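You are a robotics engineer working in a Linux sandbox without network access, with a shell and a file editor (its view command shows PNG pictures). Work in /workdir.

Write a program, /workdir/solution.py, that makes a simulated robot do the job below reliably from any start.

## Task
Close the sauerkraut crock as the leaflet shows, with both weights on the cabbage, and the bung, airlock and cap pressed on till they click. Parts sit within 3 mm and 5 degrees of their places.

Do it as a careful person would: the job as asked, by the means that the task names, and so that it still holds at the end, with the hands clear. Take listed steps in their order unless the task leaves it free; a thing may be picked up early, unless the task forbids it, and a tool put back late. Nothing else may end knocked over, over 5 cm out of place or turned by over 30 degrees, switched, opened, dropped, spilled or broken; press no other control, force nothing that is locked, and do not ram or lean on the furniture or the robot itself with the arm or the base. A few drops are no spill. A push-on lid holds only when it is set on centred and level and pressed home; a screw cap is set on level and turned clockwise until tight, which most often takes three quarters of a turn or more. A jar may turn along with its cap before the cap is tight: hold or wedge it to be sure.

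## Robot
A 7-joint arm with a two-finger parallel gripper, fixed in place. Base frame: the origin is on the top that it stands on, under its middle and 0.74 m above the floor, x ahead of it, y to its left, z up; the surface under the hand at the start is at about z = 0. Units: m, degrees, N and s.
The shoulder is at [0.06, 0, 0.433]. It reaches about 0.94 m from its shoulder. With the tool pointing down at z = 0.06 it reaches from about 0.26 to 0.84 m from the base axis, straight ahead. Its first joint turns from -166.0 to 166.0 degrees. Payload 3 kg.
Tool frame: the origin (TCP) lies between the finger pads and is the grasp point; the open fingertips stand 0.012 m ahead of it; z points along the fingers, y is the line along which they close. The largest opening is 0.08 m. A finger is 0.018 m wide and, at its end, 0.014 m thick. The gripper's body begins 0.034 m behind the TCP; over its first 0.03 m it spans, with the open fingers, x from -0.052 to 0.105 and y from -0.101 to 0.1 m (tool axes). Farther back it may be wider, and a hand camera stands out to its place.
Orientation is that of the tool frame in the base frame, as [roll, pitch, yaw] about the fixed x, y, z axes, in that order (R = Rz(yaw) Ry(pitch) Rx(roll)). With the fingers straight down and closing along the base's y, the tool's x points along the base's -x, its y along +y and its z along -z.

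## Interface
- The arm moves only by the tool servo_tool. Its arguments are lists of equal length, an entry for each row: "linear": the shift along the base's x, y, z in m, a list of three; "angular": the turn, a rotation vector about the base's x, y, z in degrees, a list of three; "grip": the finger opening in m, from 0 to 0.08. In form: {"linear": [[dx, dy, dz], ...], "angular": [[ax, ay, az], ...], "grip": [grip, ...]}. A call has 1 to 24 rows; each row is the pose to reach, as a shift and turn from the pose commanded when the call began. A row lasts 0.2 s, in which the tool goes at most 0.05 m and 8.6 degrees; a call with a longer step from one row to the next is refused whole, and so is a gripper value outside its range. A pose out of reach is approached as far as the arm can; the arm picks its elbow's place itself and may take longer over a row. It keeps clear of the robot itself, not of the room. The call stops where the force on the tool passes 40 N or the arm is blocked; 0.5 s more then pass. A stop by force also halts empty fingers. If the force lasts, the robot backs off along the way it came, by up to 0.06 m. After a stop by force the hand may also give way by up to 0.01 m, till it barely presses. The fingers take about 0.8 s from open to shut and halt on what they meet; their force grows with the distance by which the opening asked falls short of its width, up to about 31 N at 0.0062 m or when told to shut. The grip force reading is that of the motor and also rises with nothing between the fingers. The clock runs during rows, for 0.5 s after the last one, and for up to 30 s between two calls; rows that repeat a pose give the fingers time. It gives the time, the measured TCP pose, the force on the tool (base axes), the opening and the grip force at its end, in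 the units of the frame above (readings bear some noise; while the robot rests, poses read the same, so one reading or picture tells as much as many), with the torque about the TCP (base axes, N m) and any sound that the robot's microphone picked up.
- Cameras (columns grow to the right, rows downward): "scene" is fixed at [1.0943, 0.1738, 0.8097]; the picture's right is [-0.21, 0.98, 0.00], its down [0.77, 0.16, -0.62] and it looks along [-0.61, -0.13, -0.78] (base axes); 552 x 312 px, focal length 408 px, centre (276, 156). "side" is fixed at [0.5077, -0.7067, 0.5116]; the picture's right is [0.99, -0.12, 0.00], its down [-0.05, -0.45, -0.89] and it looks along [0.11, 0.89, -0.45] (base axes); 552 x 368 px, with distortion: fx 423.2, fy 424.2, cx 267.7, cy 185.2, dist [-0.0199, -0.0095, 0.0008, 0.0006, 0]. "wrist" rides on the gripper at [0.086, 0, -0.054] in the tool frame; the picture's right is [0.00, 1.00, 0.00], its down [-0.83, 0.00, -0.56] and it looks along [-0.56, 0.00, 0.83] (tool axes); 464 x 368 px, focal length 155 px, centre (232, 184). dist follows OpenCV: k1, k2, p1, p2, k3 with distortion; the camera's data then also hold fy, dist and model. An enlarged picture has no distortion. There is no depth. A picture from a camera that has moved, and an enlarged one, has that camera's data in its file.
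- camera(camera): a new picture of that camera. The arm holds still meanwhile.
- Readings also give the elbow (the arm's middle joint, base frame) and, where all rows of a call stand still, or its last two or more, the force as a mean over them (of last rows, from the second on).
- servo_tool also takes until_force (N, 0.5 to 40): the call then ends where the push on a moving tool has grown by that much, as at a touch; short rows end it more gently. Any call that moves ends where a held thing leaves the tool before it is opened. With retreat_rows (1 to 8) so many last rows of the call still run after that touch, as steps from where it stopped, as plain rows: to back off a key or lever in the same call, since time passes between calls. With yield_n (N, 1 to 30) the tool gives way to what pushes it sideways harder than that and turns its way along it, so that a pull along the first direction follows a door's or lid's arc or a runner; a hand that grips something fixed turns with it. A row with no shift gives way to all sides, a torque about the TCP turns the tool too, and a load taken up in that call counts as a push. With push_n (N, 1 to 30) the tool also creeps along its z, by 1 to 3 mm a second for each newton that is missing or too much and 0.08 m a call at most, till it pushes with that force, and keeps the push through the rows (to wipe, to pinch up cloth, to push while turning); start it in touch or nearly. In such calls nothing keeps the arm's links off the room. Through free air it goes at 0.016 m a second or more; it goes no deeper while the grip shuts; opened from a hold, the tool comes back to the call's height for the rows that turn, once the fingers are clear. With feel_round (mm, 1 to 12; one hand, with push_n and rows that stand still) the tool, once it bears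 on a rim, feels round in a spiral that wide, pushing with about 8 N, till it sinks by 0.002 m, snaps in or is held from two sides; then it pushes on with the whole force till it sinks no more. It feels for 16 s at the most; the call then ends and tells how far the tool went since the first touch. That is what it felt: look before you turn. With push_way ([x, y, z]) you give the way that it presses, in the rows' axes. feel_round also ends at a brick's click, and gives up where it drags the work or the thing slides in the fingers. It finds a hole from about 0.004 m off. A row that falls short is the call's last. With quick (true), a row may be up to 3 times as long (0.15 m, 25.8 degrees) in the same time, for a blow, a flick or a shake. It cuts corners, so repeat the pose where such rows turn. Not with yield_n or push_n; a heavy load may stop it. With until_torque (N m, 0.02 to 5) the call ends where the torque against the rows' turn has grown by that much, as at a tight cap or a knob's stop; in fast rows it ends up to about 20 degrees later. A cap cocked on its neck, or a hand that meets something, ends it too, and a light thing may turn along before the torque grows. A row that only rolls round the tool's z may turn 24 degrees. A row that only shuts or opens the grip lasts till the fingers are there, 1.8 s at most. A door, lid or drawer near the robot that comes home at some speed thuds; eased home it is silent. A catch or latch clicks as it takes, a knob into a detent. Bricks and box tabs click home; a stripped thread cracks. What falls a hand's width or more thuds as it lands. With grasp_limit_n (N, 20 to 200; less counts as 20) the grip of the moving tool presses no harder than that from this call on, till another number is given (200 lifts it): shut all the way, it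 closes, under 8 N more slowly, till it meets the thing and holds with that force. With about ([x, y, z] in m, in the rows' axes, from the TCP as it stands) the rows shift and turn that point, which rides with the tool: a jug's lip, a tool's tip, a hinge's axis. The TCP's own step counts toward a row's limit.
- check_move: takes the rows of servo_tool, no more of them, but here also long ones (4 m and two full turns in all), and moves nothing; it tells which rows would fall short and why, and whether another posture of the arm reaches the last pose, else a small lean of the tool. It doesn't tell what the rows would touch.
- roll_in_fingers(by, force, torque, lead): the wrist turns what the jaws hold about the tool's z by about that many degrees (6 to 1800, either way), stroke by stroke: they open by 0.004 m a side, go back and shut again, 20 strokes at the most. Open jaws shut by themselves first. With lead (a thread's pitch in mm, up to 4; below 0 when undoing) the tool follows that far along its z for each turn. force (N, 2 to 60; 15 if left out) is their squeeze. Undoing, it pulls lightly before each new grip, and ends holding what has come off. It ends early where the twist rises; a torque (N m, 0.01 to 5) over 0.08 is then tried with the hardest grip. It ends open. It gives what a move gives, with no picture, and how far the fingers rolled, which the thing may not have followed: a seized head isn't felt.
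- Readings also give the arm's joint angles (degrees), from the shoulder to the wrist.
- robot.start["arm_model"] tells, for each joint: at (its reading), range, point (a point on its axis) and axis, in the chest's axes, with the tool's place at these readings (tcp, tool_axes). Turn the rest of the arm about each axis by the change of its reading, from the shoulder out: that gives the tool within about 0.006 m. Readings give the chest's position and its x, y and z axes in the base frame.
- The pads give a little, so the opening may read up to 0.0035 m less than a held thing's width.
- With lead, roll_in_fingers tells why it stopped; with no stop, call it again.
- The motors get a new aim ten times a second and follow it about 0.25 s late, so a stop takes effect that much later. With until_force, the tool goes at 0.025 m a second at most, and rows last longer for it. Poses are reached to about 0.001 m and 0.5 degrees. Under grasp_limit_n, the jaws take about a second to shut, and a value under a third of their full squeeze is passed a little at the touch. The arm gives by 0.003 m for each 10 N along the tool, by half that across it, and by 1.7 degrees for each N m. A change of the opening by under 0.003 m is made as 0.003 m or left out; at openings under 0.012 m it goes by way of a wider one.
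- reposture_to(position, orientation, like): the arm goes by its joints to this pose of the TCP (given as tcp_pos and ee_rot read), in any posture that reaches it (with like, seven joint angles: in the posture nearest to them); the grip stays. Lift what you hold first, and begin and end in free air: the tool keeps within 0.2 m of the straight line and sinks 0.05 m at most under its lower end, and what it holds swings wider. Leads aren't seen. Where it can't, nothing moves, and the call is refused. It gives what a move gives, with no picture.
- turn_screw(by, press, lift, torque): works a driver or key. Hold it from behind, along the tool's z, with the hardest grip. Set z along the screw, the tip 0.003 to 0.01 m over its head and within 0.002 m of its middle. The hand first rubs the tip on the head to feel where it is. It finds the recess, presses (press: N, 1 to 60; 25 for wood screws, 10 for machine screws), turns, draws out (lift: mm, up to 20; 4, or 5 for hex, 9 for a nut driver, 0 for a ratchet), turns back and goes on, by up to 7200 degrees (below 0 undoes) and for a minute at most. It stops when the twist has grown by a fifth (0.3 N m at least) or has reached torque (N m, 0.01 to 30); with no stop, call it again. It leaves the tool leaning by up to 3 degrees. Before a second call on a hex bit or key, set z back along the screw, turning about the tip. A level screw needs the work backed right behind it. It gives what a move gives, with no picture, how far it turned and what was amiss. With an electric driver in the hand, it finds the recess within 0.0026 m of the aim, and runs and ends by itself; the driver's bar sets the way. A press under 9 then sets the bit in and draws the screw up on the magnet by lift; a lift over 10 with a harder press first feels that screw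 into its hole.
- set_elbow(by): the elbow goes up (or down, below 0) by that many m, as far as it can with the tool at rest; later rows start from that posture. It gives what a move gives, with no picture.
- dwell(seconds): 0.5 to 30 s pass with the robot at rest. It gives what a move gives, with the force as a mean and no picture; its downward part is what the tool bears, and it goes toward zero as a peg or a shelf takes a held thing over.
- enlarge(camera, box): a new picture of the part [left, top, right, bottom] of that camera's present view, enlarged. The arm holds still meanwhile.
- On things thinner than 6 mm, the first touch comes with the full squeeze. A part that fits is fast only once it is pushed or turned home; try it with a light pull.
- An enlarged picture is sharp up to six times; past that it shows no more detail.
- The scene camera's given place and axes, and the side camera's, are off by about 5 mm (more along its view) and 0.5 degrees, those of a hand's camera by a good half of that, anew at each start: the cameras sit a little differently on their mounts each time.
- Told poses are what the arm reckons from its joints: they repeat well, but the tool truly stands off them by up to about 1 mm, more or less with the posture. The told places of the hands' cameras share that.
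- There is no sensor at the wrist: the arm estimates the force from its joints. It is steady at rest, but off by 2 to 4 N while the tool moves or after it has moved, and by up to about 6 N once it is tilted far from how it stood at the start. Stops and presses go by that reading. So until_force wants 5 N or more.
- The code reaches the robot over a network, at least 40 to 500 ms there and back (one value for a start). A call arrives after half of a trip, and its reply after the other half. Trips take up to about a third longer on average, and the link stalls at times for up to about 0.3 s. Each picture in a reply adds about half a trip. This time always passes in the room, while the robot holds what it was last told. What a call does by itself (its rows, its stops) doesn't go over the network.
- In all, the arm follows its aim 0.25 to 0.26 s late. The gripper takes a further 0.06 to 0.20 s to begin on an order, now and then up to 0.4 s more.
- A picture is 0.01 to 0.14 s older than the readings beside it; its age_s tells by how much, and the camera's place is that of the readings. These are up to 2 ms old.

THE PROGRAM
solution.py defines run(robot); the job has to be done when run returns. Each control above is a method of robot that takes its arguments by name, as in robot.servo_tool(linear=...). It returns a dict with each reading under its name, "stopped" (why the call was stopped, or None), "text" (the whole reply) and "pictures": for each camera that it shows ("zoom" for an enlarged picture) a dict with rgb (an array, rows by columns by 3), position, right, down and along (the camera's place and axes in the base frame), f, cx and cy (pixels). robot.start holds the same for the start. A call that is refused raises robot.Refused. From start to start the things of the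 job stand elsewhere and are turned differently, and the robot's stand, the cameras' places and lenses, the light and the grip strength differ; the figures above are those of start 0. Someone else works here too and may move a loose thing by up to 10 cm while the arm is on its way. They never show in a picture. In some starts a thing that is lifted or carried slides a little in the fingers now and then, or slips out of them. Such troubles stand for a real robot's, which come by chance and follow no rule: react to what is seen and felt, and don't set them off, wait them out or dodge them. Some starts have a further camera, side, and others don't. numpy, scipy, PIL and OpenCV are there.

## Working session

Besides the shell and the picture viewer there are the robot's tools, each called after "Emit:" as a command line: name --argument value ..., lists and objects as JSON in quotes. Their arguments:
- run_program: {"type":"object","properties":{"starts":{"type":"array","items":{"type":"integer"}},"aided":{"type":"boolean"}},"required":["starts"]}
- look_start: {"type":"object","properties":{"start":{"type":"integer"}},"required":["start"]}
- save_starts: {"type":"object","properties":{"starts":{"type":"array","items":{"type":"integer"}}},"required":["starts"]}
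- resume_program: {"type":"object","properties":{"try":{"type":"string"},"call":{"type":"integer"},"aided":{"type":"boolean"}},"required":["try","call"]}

Start 0 reads:
t: 0.0
tcp_pos: [0.3506, 0.3352, 0.3118]
ee_rot: [180.0, 0.0, -180.0]
ft_force: [0.0, 0.0, 0.0]
ft_torque: [0.0, 0.0, 0.0]
gripper_width: 0.0799
finger_force: 0.1
joint angles: [47.2, -7.0, 1.9, 146.4, 0.3, 40.6, 48.8]
elbow: [0.087, 0.0339, 0.757]
chest position: [0.0001, 0.0002, 0.4329]
chest axes: [[1.0, 0.0002, 0.0], [-0.0002, 1.0, 0.0], [0.0, 0.0, 1.0]]
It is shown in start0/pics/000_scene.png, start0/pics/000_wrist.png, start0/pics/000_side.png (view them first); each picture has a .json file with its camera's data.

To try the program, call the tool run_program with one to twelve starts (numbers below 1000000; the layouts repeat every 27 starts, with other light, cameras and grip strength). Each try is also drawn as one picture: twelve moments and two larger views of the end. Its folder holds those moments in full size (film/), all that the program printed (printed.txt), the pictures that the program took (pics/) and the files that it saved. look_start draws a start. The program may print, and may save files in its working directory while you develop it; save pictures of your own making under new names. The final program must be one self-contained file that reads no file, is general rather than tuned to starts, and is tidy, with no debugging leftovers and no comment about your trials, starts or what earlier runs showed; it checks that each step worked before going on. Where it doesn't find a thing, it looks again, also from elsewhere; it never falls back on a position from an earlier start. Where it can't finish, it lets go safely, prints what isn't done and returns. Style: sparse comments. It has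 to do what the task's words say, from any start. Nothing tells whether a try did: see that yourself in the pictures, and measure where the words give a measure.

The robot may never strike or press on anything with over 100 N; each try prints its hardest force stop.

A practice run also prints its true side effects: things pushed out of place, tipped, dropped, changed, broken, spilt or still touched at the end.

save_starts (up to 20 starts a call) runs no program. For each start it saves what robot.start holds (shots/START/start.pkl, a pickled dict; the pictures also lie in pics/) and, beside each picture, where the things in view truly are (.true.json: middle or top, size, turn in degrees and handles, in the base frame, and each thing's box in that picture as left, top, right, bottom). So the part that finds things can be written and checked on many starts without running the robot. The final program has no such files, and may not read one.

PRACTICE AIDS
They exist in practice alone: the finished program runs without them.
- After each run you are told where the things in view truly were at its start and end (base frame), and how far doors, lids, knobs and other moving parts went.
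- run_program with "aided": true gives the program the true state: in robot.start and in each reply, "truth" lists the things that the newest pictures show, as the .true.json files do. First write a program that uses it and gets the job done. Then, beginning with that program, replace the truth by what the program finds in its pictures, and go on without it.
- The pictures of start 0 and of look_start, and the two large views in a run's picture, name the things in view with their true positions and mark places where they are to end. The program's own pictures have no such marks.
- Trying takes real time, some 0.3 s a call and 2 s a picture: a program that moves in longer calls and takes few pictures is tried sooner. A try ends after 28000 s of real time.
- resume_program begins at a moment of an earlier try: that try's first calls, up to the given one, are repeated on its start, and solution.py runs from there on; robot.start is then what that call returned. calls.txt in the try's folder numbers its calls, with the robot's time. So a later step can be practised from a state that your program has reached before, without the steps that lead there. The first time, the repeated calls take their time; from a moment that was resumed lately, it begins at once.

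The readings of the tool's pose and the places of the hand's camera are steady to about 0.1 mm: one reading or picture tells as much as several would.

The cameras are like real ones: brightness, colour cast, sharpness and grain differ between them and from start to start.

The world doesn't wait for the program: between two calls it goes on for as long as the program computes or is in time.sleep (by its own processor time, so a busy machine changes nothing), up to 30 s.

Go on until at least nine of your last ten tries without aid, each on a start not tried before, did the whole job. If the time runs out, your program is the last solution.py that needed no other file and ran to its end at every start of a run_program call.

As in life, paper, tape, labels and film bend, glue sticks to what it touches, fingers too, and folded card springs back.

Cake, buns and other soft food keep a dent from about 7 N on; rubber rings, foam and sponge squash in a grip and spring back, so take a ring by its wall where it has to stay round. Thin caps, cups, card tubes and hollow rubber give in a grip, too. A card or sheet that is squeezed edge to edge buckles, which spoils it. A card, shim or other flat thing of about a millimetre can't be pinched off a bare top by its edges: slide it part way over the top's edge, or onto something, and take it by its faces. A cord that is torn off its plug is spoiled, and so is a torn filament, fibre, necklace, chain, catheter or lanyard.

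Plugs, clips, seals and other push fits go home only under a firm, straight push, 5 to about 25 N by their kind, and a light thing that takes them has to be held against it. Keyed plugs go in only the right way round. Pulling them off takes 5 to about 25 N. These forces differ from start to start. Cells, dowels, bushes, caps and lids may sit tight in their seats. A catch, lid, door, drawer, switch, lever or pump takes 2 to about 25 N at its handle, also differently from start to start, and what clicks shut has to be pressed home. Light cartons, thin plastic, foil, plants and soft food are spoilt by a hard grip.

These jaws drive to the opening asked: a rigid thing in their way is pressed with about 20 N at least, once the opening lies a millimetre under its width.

```bash
cd /workdir; ls -laR . | head -50; cat start0/pics/*.json
```

```text
.:
total 16
drwxr-xr-x  4 agent agent 4096 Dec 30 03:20 .
drwxr-xr-x 22 root  root  4096 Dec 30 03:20 ..
drwxr-xr-x  2 agent agent 4096 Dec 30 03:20 pics
drwxr-xr-x  3 agent agent 4096 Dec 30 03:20 start0

./pics:
total 8
drwxr-xr-x 2 agent agent 4096 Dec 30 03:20 .
drwxr-xr-x 4 agent agent 4096 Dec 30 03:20 ..

./start0:
total 12
drwxr-xr-x 3 agent agent 4096 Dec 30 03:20 .
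drwxr-xr-x 4 agent agent 4096 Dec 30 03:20 ..
drwxr-xr-x 2 agent agent 4096 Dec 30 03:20 pics

./start0/pics:
total 800
drwxr-xr-x 2 agent agent   4096 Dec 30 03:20 .
drwxr-xr-x 3 agent agent   4096 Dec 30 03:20 ..
-rw-r--r-- 1 agent agent    196 Jan  1  1970 000_scene.json
-rw-r--r-- 1 agent agent 262167 Jan  1  1970 000_scene.png
-rw-r--r-- 1 agent agent    277 Jan  1  1970 000_side.json
-rw-r--r-- 1 agent agent 280992 Jan  1  1970 000_side.png
-rw-r--r-- 1 agent agent    196 Jan  1  1970 000_wrist.json
-rw-r--r-- 1 agent agent 247037 Jan  1  1970 000_wrist.png
{"position": [1.0943, 0.1738, 0.8097], "right": [-0.2084, 0.978, 0.0], "down": [0.7651, 0.1631, -0.623], "along": [-0.6093, -0.1299, -0.7822], "f": 408.4, "cx": 276.0, "cy": 156.0, "age_s": 0.094}{"position": [0.5077, -0.7067, 0.5116], "right": [0.9927, -0.1202, 0.0], "down": [-0.0539, -0.445, -0.8939], "along": [0.1075, 0.8874, -0.4483], "f": 423.2, "cx": 267.7, "cy": 185.2, "fy": 424.2, "dist": [-0.0199, -0.0095, 0.0008, 0.0006, 0], "model": "radial", "age_s": 0.086}{"position": [0.2644, 0.3354, 0.3661], "right": [-0.0007, 1.0, -0.0001], "down": [0.8267, 0.0006, 0.5625], "along": [0.5625, 0.0003, -0.8267], "f": 155.0, "cx": 232.0, "cy": 184.0, "age_s": 0.041}
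```

View /workdir/start0/pics/000_scene.png

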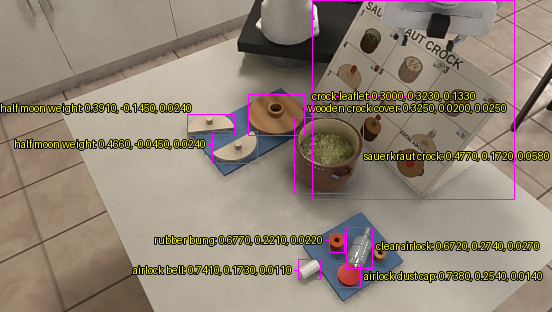

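View /workdir/start0/pics/000_wrist.png

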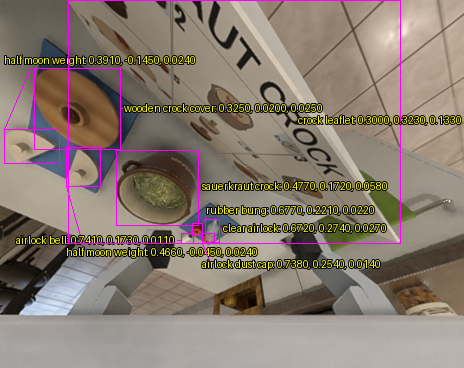

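View /workdir/start0/pics/000_side.png

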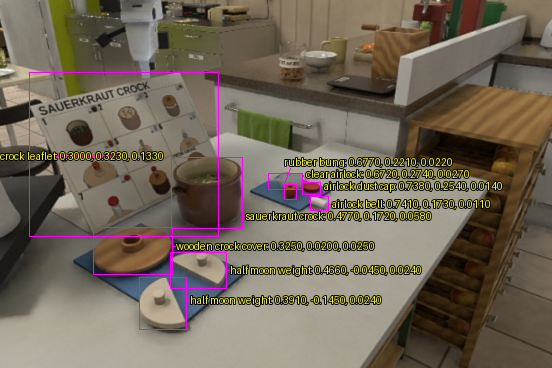

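Emit:
save_starts --starts '[0,1,2,3,4,5,6,7,8,9,10,11,12,13,14,15,16,17,18,19]'

```text
shots/0: start.pkl, pics/000_scene.true.json, pics/000_wrist.true.json, pics/000_side.true.json
shots/1: start.pkl, pics/000_scene.true.json, pics/000_wrist.true.json, pics/000_side.true.json
shots/2: start.pkl, pics/000_scene.true.json, pics/000_wrist.true.json, pics/000_side.true.json
shots/3: start.pkl, pics/000_scene.true.json, pics/000_wrist.true.json, pics/000_side.true.json
shots/4: start.pkl, pics/000_scene.true.json, pics/000_wrist.true.json, pics/000_side.true.json
shots/5: start.pkl, pics/000_scene.true.json, pics/000_wrist.true.json, pics/000_side.true.json
shots/6: start.pkl, pics/000_scene.true.json, pics/000_wrist.true.json, pics/000_side.true.json
shots/7: start.pkl, pics/000_scene.true.json, pics/000_wrist.true.json, pics/000_side.true.json
shots/8: start.pkl, pics/000_scene.true.json, pics/000_wrist.true.json, pics/000_side.true.json
shots/9: start.pkl, pics/000_scene.true.json, pics/000_wrist.true.json, pics/000_side.true.json
shots/10: start.pkl, pics/000_scene.true.json, pics/000_wrist.true.json, pics/000_side.true.json
shots/11: start.pkl, pics/000_scene.true.json, pics/000_wrist.true.json, pics/000_side.true.json
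shots/12: start.pkl, pics/000_scene.true.json, pics/000_wrist.true.json, pics/000_side.true.json
shots/13: start.pkl, pics/000_scene.true.json, pics/000_wrist.true.json, pics/000_side.true.json
shots/14: start.pkl, pics/000_scene.true.json, pics/000_wrist.true.json, pics/000_side.true.json
shots/15: start.pkl, pics/000_scene.true.json, pics/000_wrist.true.json, pics/000_side.true.json
shots/16: start.pkl, pics/000_scene.true.json, pics/000_wrist.true.json, pics/000_side.true.json
shots/17: start.pkl, pics/000_scene.true.json, pics/000_wrist.true.json, pics/000_side.true.json
shots/18: start.pkl, pics/000_scene.true.json, pics/000_wrist.true.json, pics/000_side.true.json
shots/19: start.pkl, pics/000_scene.true.json, pics/000_wrist.true.json, pics/000_side.true.json
```

```bash
cd /workdir; cat > solution.py <<'EOF'
import numpy as np
from PIL import Image
def run(robot):
    s = robot.start
    for k,v in s.items():
        if k not in ('pictures',): print(k, v)
    for cam, box in [('side',[20,60,230,250]),('side',[25,90,125,170]),('side',[100,70,200,150]),('side',[50,150,150,240]),('side',[120,130,220,210]),('scene',[310,0,520,200]),('scene',[290,205,410,305]),('scene',[180,85,320,175]),('scene',[285,105,385,200]),('side',[245,165,335,220])]:
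        r = robot.enlarge(camera=cam, box=box)
        print(r['text'], r['pictures']['zoom']['rgb'].shape)
EOF
nproc; free -g; python3 -c "import cv2, scipy, numpy; print(cv2.__version__, scipy.__version__, numpy.__version__)"; python3 --version; pip list 2>/dev/null
```

```text
2
               total        used        free      shared  buff/cache   available
Mem:               3           0           3           0           0           3
Swap:              0           0           0
4.12.0 1.16.1 2.3.5
Python 3.13.15
```

Emit:
run_program --starts '[0]'

```text
start 0: the program ran to its end; ended at 3 s after 10 calls; force stops 0; side effects: none; picture: runs/002_start0/film.png
truly, at the start (base frame, m): sauerkraut crock middle [0.477, 0.172, 0.058], turned -146.0 degrees; half moon weight middle [0.391, -0.145, 0.024], turned -160.0 degrees; half moon weight middle [0.466, -0.045, 0.024], turned 48.0 degrees; wooden crock cover middle [0.325, 0.02, 0.025], turned 48.0 degrees; airlock bell middle [0.741, 0.173, 0.011], turned 43.0 degrees; rubber bung middle [0.677, 0.221, 0.022], turned 43.0 degrees; clear airlock middle [0.672, 0.274, 0.027], turned -107.0 degrees; airlock dust cap middle [0.738, 0.254, 0.014], turned 43.0 degrees; crock leaflet middle [0.3, 0.323, 0.133], turned 46.0 degrees
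truly, at the end (base frame, m): sauerkraut crock middle [0.477, 0.172, 0.058], turned -146.0 degrees; half moon weight middle [0.391, -0.145, 0.024], turned -160.0 degrees; half moon weight middle [0.466, -0.045, 0.024], turned 48.0 degrees; wooden crock cover middle [0.325, 0.02, 0.025], turned 48.0 degrees; airlock bell middle [0.741, 0.173, 0.011], turned 43.0 degrees; rubber bung middle [0.677, 0.221, 0.022], turned 43.0 degrees; clear airlock middle [0.672, 0.274, 0.027], turned -107.0 degrees; airlock dust cap middle [0.738, 0.254, 0.014], turned 43.0 degrees; crock leaflet middle [0.3, 0.323, 0.133], turned 46.0 degrees
stopped None
text t: 0.0
tcp_pos: [0.3506, 0.3352, 0.3118]
ee_rot: [180.0, 0.0, -180.0]
ft_force: [0.0, 0.0, 0.0]
ft_torque: [0.0, 0.0, 0.0]
gripper_width: 0.0799
finger_force: 0.1
joint angles: [47.2, -7.0, 1.9, 146.4, 0.3, 40.6, 48.8]
elbow: [0.087, 0.0339, 0.757]
chest position: [0.0001, 0.0002, 0.4329]
chest axes: [[1.0, 0.0002, 0.0], [-0.0002, 1.0, 0.0], [0.0, 0.0, 1.0]]
t 0.0
tcp_pos [0.3506, 0.3352, 0.3118]
ee_rot [180.0, 0.0, -180.0]
ft_force [0.0, 0.0, 0.0]
ft_torque [0.0, 0.0, 0.0]
gripper_width 0.0799
finger_force 0.1
joint angles [47.2, -7.0, 1.9, 146.4, 0.3, 40.6, 48.8]
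elbow [0.087, 0.0339, 0.757]
chest position [0.0001, 0.0002, 0.4329]
chest axes [[1.0, 0.0002, 0.0], [-0.0002, 1.0, 0.0], [0.0, 0.0, 1.0]]
arm_model {'at': [47.17, -7.03, 1.91, 146.44, 0.35, 40.58, 48.76], 'range': [[-164.0, 164.0], [-99.0, 99.0], [-164.0, 164.0], [6.0, 174.0], [-164.0, 164.0], [-33.0, 179.0], [-209.0, 119.0]], 'point': [[0.06, 0.0, 0.0], [0.06, 0.0, 0.0], [0.0337, -0.0284, 0.3137], [0.0873, 0.0335, 0.3238], [0.2928, 0.2689, 0.0858], [0.2928, 0.2689, 0.0858], [0.3508, 0.3352, -0.0212]], 'axis': [[0.0, 0.0, 1.0], [-0.7333, 0.6799, 0.0], [-0.0832, -0.0897, 0.9925], [-0.7554, 0.6552, -0.0041], [0.4286, 0.4894, -0.7594], [-0.7524, 0.6587, -0.0001], [0.0001, 0.0, -1.0]], 'slides': [False, False, False, False, False, False, False], 'tcp': [0.3508, 0.3352, -0.1212], 'tool_axes': [[-1.0, -0.0006, -0.0001], [-0.0006, 1.0, 0.0], [0.0001, 0.0, -1.0]]}
1.94 times; it has an f, cx and cy of its own (372, 552, 3)
4.61 times; it has an f, cx and cy of its own (372, 552, 3)
4.62 times; it has an f, cx and cy of its own (372, 552, 3)
4.12 times; it has an f, cx and cy of its own (372, 552, 3)
4.65 times; it has an f, cx and cy of its own (372, 552, 3)
1.56 times; it has an f, cx and cy of its own (312, 552, 3)
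3.12 times; it has an f, cx and cy of its own (312, 552, 3)
3.47 times; it has an f, cx and cy of its own (312, 552, 3)
3.28 times; it has an f, cx and cy of its own (312, 552, 3)
6.13 times; it has an f, cx and cy of its own (372, 552, 3)
```

```bash
cd /workdir; cat shots/0/pics/000_scene.true.json; echo; cat shots/0/pics/000_side.true.json; ls shots/0/pics shots/1/pics; python3 -c "
import pickle
s=pickle.load(open('shots/0/start.pkl','rb'))
for k,v in s.items():
    if k!='pictures': print(k, v)
"
```

```text
{"time_s": 0.0, "things": [{"name": "sauerkraut crock", "centre": [0.477, 0.172, 0.058], "size": [0.178, 0.152, 0.115], "yaw": -146.0, "tilt": 0, "foot_top_z": [0.0, 0.115], "box": [294, 117, 363, 193]}, {"name": "half moon weight", "centre": [0.391, -0.145, 0.024], "size": [0.06, 0.124, 0.031], "yaw": -160.0, "tilt": 0, "foot_top_z": [0.008, 0.039], "box": [187, 114, 234, 135]}, {"name": "half moon weight", "centre": [0.466, -0.045, 0.024], "size": [0.06, 0.124, 0.031], "yaw": 48.0, "tilt": 0, "foot_top_z": [0.008, 0.039], "box": [212, 131, 257, 163]}, {"name": "wooden crock cover", "centre": [0.325, 0.02, 0.025], "size": [0.152, 0.152, 0.033], "yaw": 48.0, "tilt": 0, "foot_top_z": [0.008, 0.041], "box": [248, 94, 304, 135]}, {"name": "airlock bell", "centre": [0.741, 0.173, 0.011], "size": [0.023, 0.022, 0.042], "yaw": 43.0, "tilt": 90, "foot_top_z": [-0.005, 0.027], "box": [298, 259, 320, 279]}, {"name": "rubber bung", "centre": [0.677, 0.221, 0.022], "size": [0.031, 0.031, 0.028], "yaw": 43.0, "tilt": 0, "foot_top_z": [0.008, 0.036], "box": [329, 233, 344, 252]}, {"name": "clear airlock", "centre": [0.672, 0.274, 0.027], "size": [0.038, 0.038, 0.088], "yaw": -107.0, "tilt": 90, "foot_top_z": [0.008, 0.046], "box": [346, 227, 372, 268]}, {"name": "airlock dust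 cap", "centre": [0.738, 0.254, 0.014], "size": [0.046, 0.046, 0.011], "yaw": 43.0, "tilt": 0, "foot_top_z": [0.008, 0.019], "box": [337, 263, 360, 287]}, {"name": "crock leaflet", "centre": [0.3, 0.323, 0.133], "size": [0.42, 0.193, 0.265], "yaw": 46.0, "tilt": 0, "foot_top_z": [0.0, 0.265], "box": [312, 0, 514, 199]}]}
{"time_s": 0.0, "things": [{"name": "sauerkraut crock", "centre": [0.477, 0.172, 0.058], "size": [0.178, 0.152, 0.115], "yaw": -146.0, "tilt": 0, "foot_top_z": [0.0, 0.115], "box": [171, 157, 242, 228]}, {"name": "half moon weight", "centre": [0.391, -0.145, 0.024], "size": [0.06, 0.124, 0.031], "yaw": -160.0, "tilt": 0, "foot_top_z": [0.008, 0.039], "box": [139, 277, 186, 329]}, {"name": "half moon weight", "centre": [0.466, -0.045, 0.024], "size": [0.06, 0.124, 0.031], "yaw": 48.0, "tilt": 0, "foot_top_z": [0.008, 0.039], "box": [170, 252, 226, 288]}, {"name": "wooden crock cover", "centre": [0.325, 0.02, 0.025], "size": [0.152, 0.152, 0.033], "yaw": 48.0, "tilt": 0, "foot_top_z": [0.008, 0.041], "box": [93, 227, 172, 274]}, {"name": "airlock bell", "centre": [0.741, 0.173, 0.011], "size": [0.023, 0.022, 0.042], "yaw": 43.0, "tilt": 90, "foot_top_z": [-0.005, 0.027], "box": [310, 196, 328, 210]}, {"name": "rubber bung", "centre": [0.677, 0.221, 0.022], "size": [0.031, 0.031, 0.028], "yaw": 43.0, "tilt": 0, "foot_top_z": [0.008, 0.036], "box": [284, 184, 296, 199]}, {"name": "clear airlock", "centre": [0.672, 0.274, 0.027], "size": [0.038, 0.038, 0.088], "yaw": -107.0, "tilt": 90, "foot_top_z": [0.008, 0.046], "box": [268, 173, 302, 189]}, {"name": "airlock dust cap", "centre": [0.738, 0.254, 0.014], "size": [0.046, 0.046, 0.011], "yaw": 43.0, "tilt": 0, "foot_top_z": [0.008, 0.019], "box": [302, 182, 320, 194]}, {"name": "crock leaflet", "centre": [0.3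, 0.323, 0.133], "size": [0.42, 0.193, 0.265], "yaw": 46.0, "tilt": 0, "foot_top_z": [0.0, 0.265], "box": [29, 72, 218, 236]}]}shots/0/pics:
000_scene.json
000_scene.png
000_scene.true.json
000_side.json
000_side.png
000_side.true.json
000_wrist.json
000_wrist.png
000_wrist.true.json

shots/1/pics:
000_scene.json
000_scene.png
000_scene.true.json
000_side.json
000_side.png
000_side.true.json
000_wrist.json
000_wrist.png
000_wrist.true.json
stopped None
text t: 0.0
tcp_pos: [0.3506, 0.3352, 0.3118]
ee_rot: [180.0, 0.0, -180.0]
ft_force: [0.0, 0.0, 0.0]
ft_torque: [0.0, 0.0, 0.0]
gripper_width: 0.0799
finger_force: 0.1
joint angles: [47.2, -7.0, 1.9, 146.4, 0.3, 40.6, 48.8]
elbow: [0.087, 0.0339, 0.757]
chest position: [0.0001, 0.0002, 0.4329]
chest axes: [[1.0, 0.0002, 0.0], [-0.0002, 1.0, 0.0], [0.0, 0.0, 1.0]]
t 0.0
tcp_pos [0.3506, 0.3352, 0.3118]
ee_rot [180.0, 0.0, -180.0]
ft_force [0.0, 0.0, 0.0]
ft_torque [0.0, 0.0, 0.0]
gripper_width 0.0799
finger_force 0.1
joint angles [47.2, -7.0, 1.9, 146.4, 0.3, 40.6, 48.8]
elbow [0.087, 0.0339, 0.757]
chest position [0.0001, 0.0002, 0.4329]
chest axes [[1.0, 0.0002, 0.0], [-0.0002, 1.0, 0.0], [0.0, 0.0, 1.0]]
arm_model {'at': [47.17, -7.03, 1.91, 146.44, 0.35, 40.58, 48.76], 'range': [[-164.0, 164.0], [-99.0, 99.0], [-164.0, 164.0], [6.0, 174.0], [-164.0, 164.0], [-33.0, 179.0], [-209.0, 119.0]], 'point': [[0.06, 0.0, 0.0], [0.06, 0.0, 0.0], [0.0337, -0.0284, 0.3137], [0.0873, 0.0335, 0.3238], [0.2928, 0.2689, 0.0858], [0.2928, 0.2689, 0.0858], [0.3508, 0.3352, -0.0212]], 'axis': [[0.0, 0.0, 1.0], [-0.7333, 0.6799, 0.0], [-0.0832, -0.0897, 0.9925], [-0.7554, 0.6552, -0.0041], [0.4286, 0.4894, -0.7594], [-0.7524, 0.6587, -0.0001], [0.0001, 0.0, -1.0]], 'slides': [False, False, False, False, False, False, False], 'tcp': [0.3508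, 0.3352, -0.1212], 'tool_axes': [[-1.0, -0.0006, -0.0001], [-0.0006, 1.0, 0.0], [0.0001, 0.0, -1.0]]}
```

```bash
cd /workdir; ls -R runs/002_start0 | head -60; cat runs/002_start0/calls.txt
```

```text
runs/002_start0:
calls.txt
film
film.png
pics
printed.txt
solution.py

runs/002_start0/film:
00_0s.png
01_0s.png
02_0s.png
03_0s.png
04_0s.png
05_0s.png
06_3s.png
07_3s.png
08_3s.png
09_3s.png
10_3s.png
11_3s.png

runs/002_start0/pics:
000_scene.json
000_scene.png
000_side.json
000_side.png
000_wrist.json
000_wrist.png
001_zoom.json
001_zoom.png
002_zoom.json
002_zoom.png
003_zoom.json
003_zoom.png
004_zoom.json
004_zoom.png
005_zoom.json
005_zoom.png
006_zoom.json
006_zoom.png
007_zoom.json
007_zoom.png
008_zoom.json
008_zoom.png
009_zoom.json
009_zoom.png
010_zoom.json
010_zoom.png
1 0.1 s enlarge
2 0.4 s enlarge
3 0.7 s enlarge
4 1.0 s enlarge
5 1.3 s enlarge
6 1.6 s enlarge
7 1.8 s enlarge
8 2.1 s enlarge
9 2.4 s enlarge
10 2.7 s enlarge
```

View /workdir/runs/002_start0/film.png

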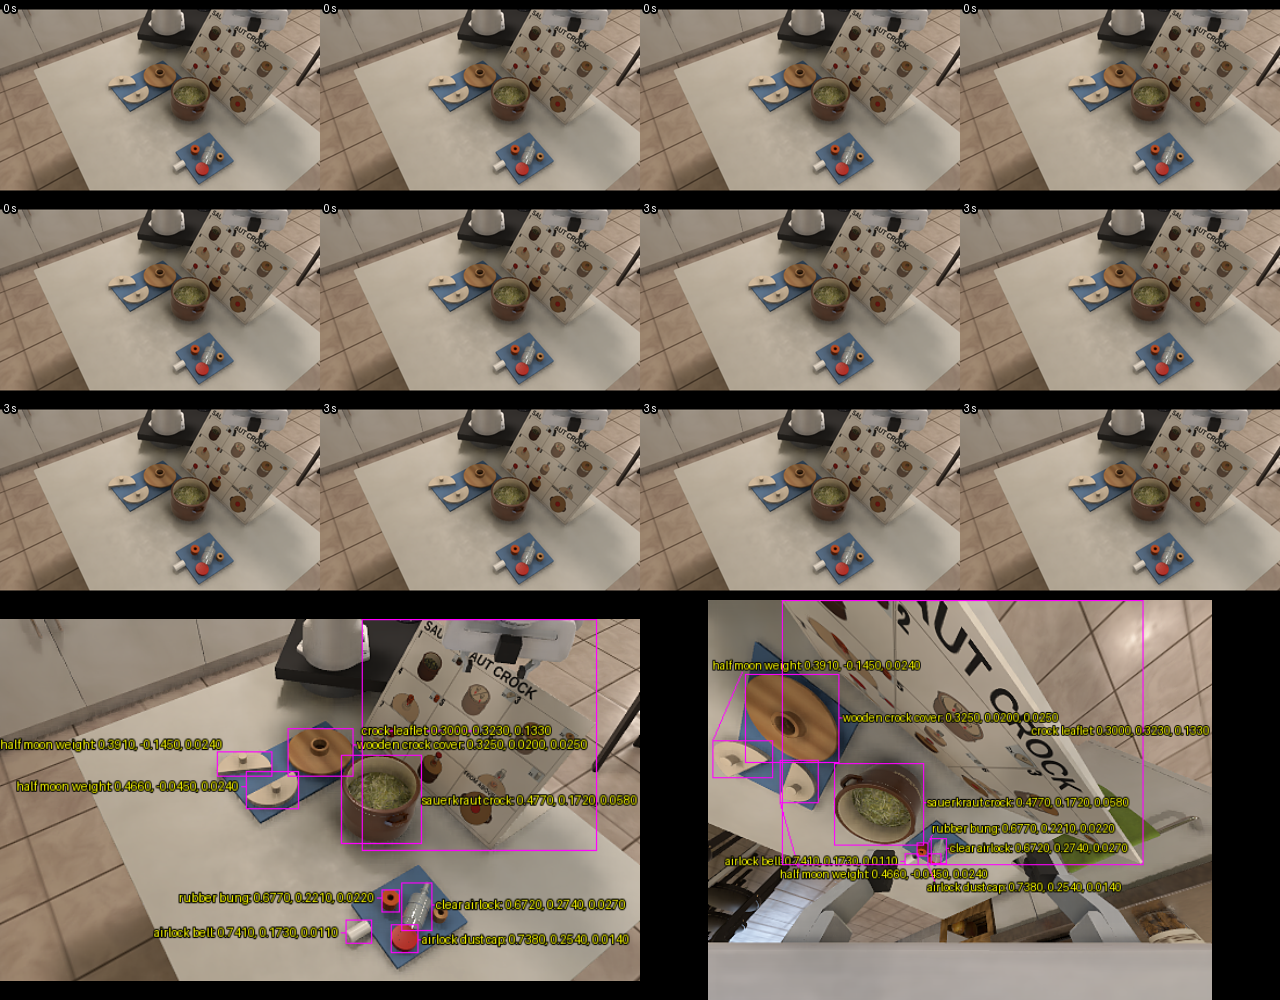

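```bash
cd /workdir; cat > mont.py <<'EOF'
import sys
from PIL import Image, ImageDraw
def mont(files,out,cols=2,scale=1.0,label=True):
    ims=[Image.open(f).convert('RGB') if isinstance(f,str) else Image.fromarray(f) for f in files]
    ims=[i.resize((int(i.width*scale),int(i.height*scale)),Image.LANCZOS) for i in ims]
    w=max(i.width for i in ims);h=max(i.height for i in ims)
    rows=(len(ims)+cols-1)//cols
    M=Image.new('RGB',(w*cols,h*rows))
    for k,i in enumerate(ims):
        M.paste(i,((k%cols)*w,(k//cols)*h))
        if label and isinstance(files[k],str): ImageDraw.Draw(M).text(((k%cols)*w+3,(k//cols)*h+3),files[k][-36:],fill=(255,255,0))
    M.save(out)
if __name__=='__main__':
    mont(sys.argv[4:],sys.argv[1],int(sys.argv[2]),float(sys.argv[3]))
EOF
P=runs/002_start0/pics; python3 mont.py /tmp/a.png 2 1.3 $P/001_zoom.png $P/002_zoom.png $P/003_zoom.png $P/004_zoom.png $P/005_zoom.png $P/006_zoom.png;  python3 mont.py /tmp/b.png 2 1.3 $P/007_zoom.png $P/008_zoom.png $P/009_zoom.png $P/010_zoom.png
```

```text
(no output)
```

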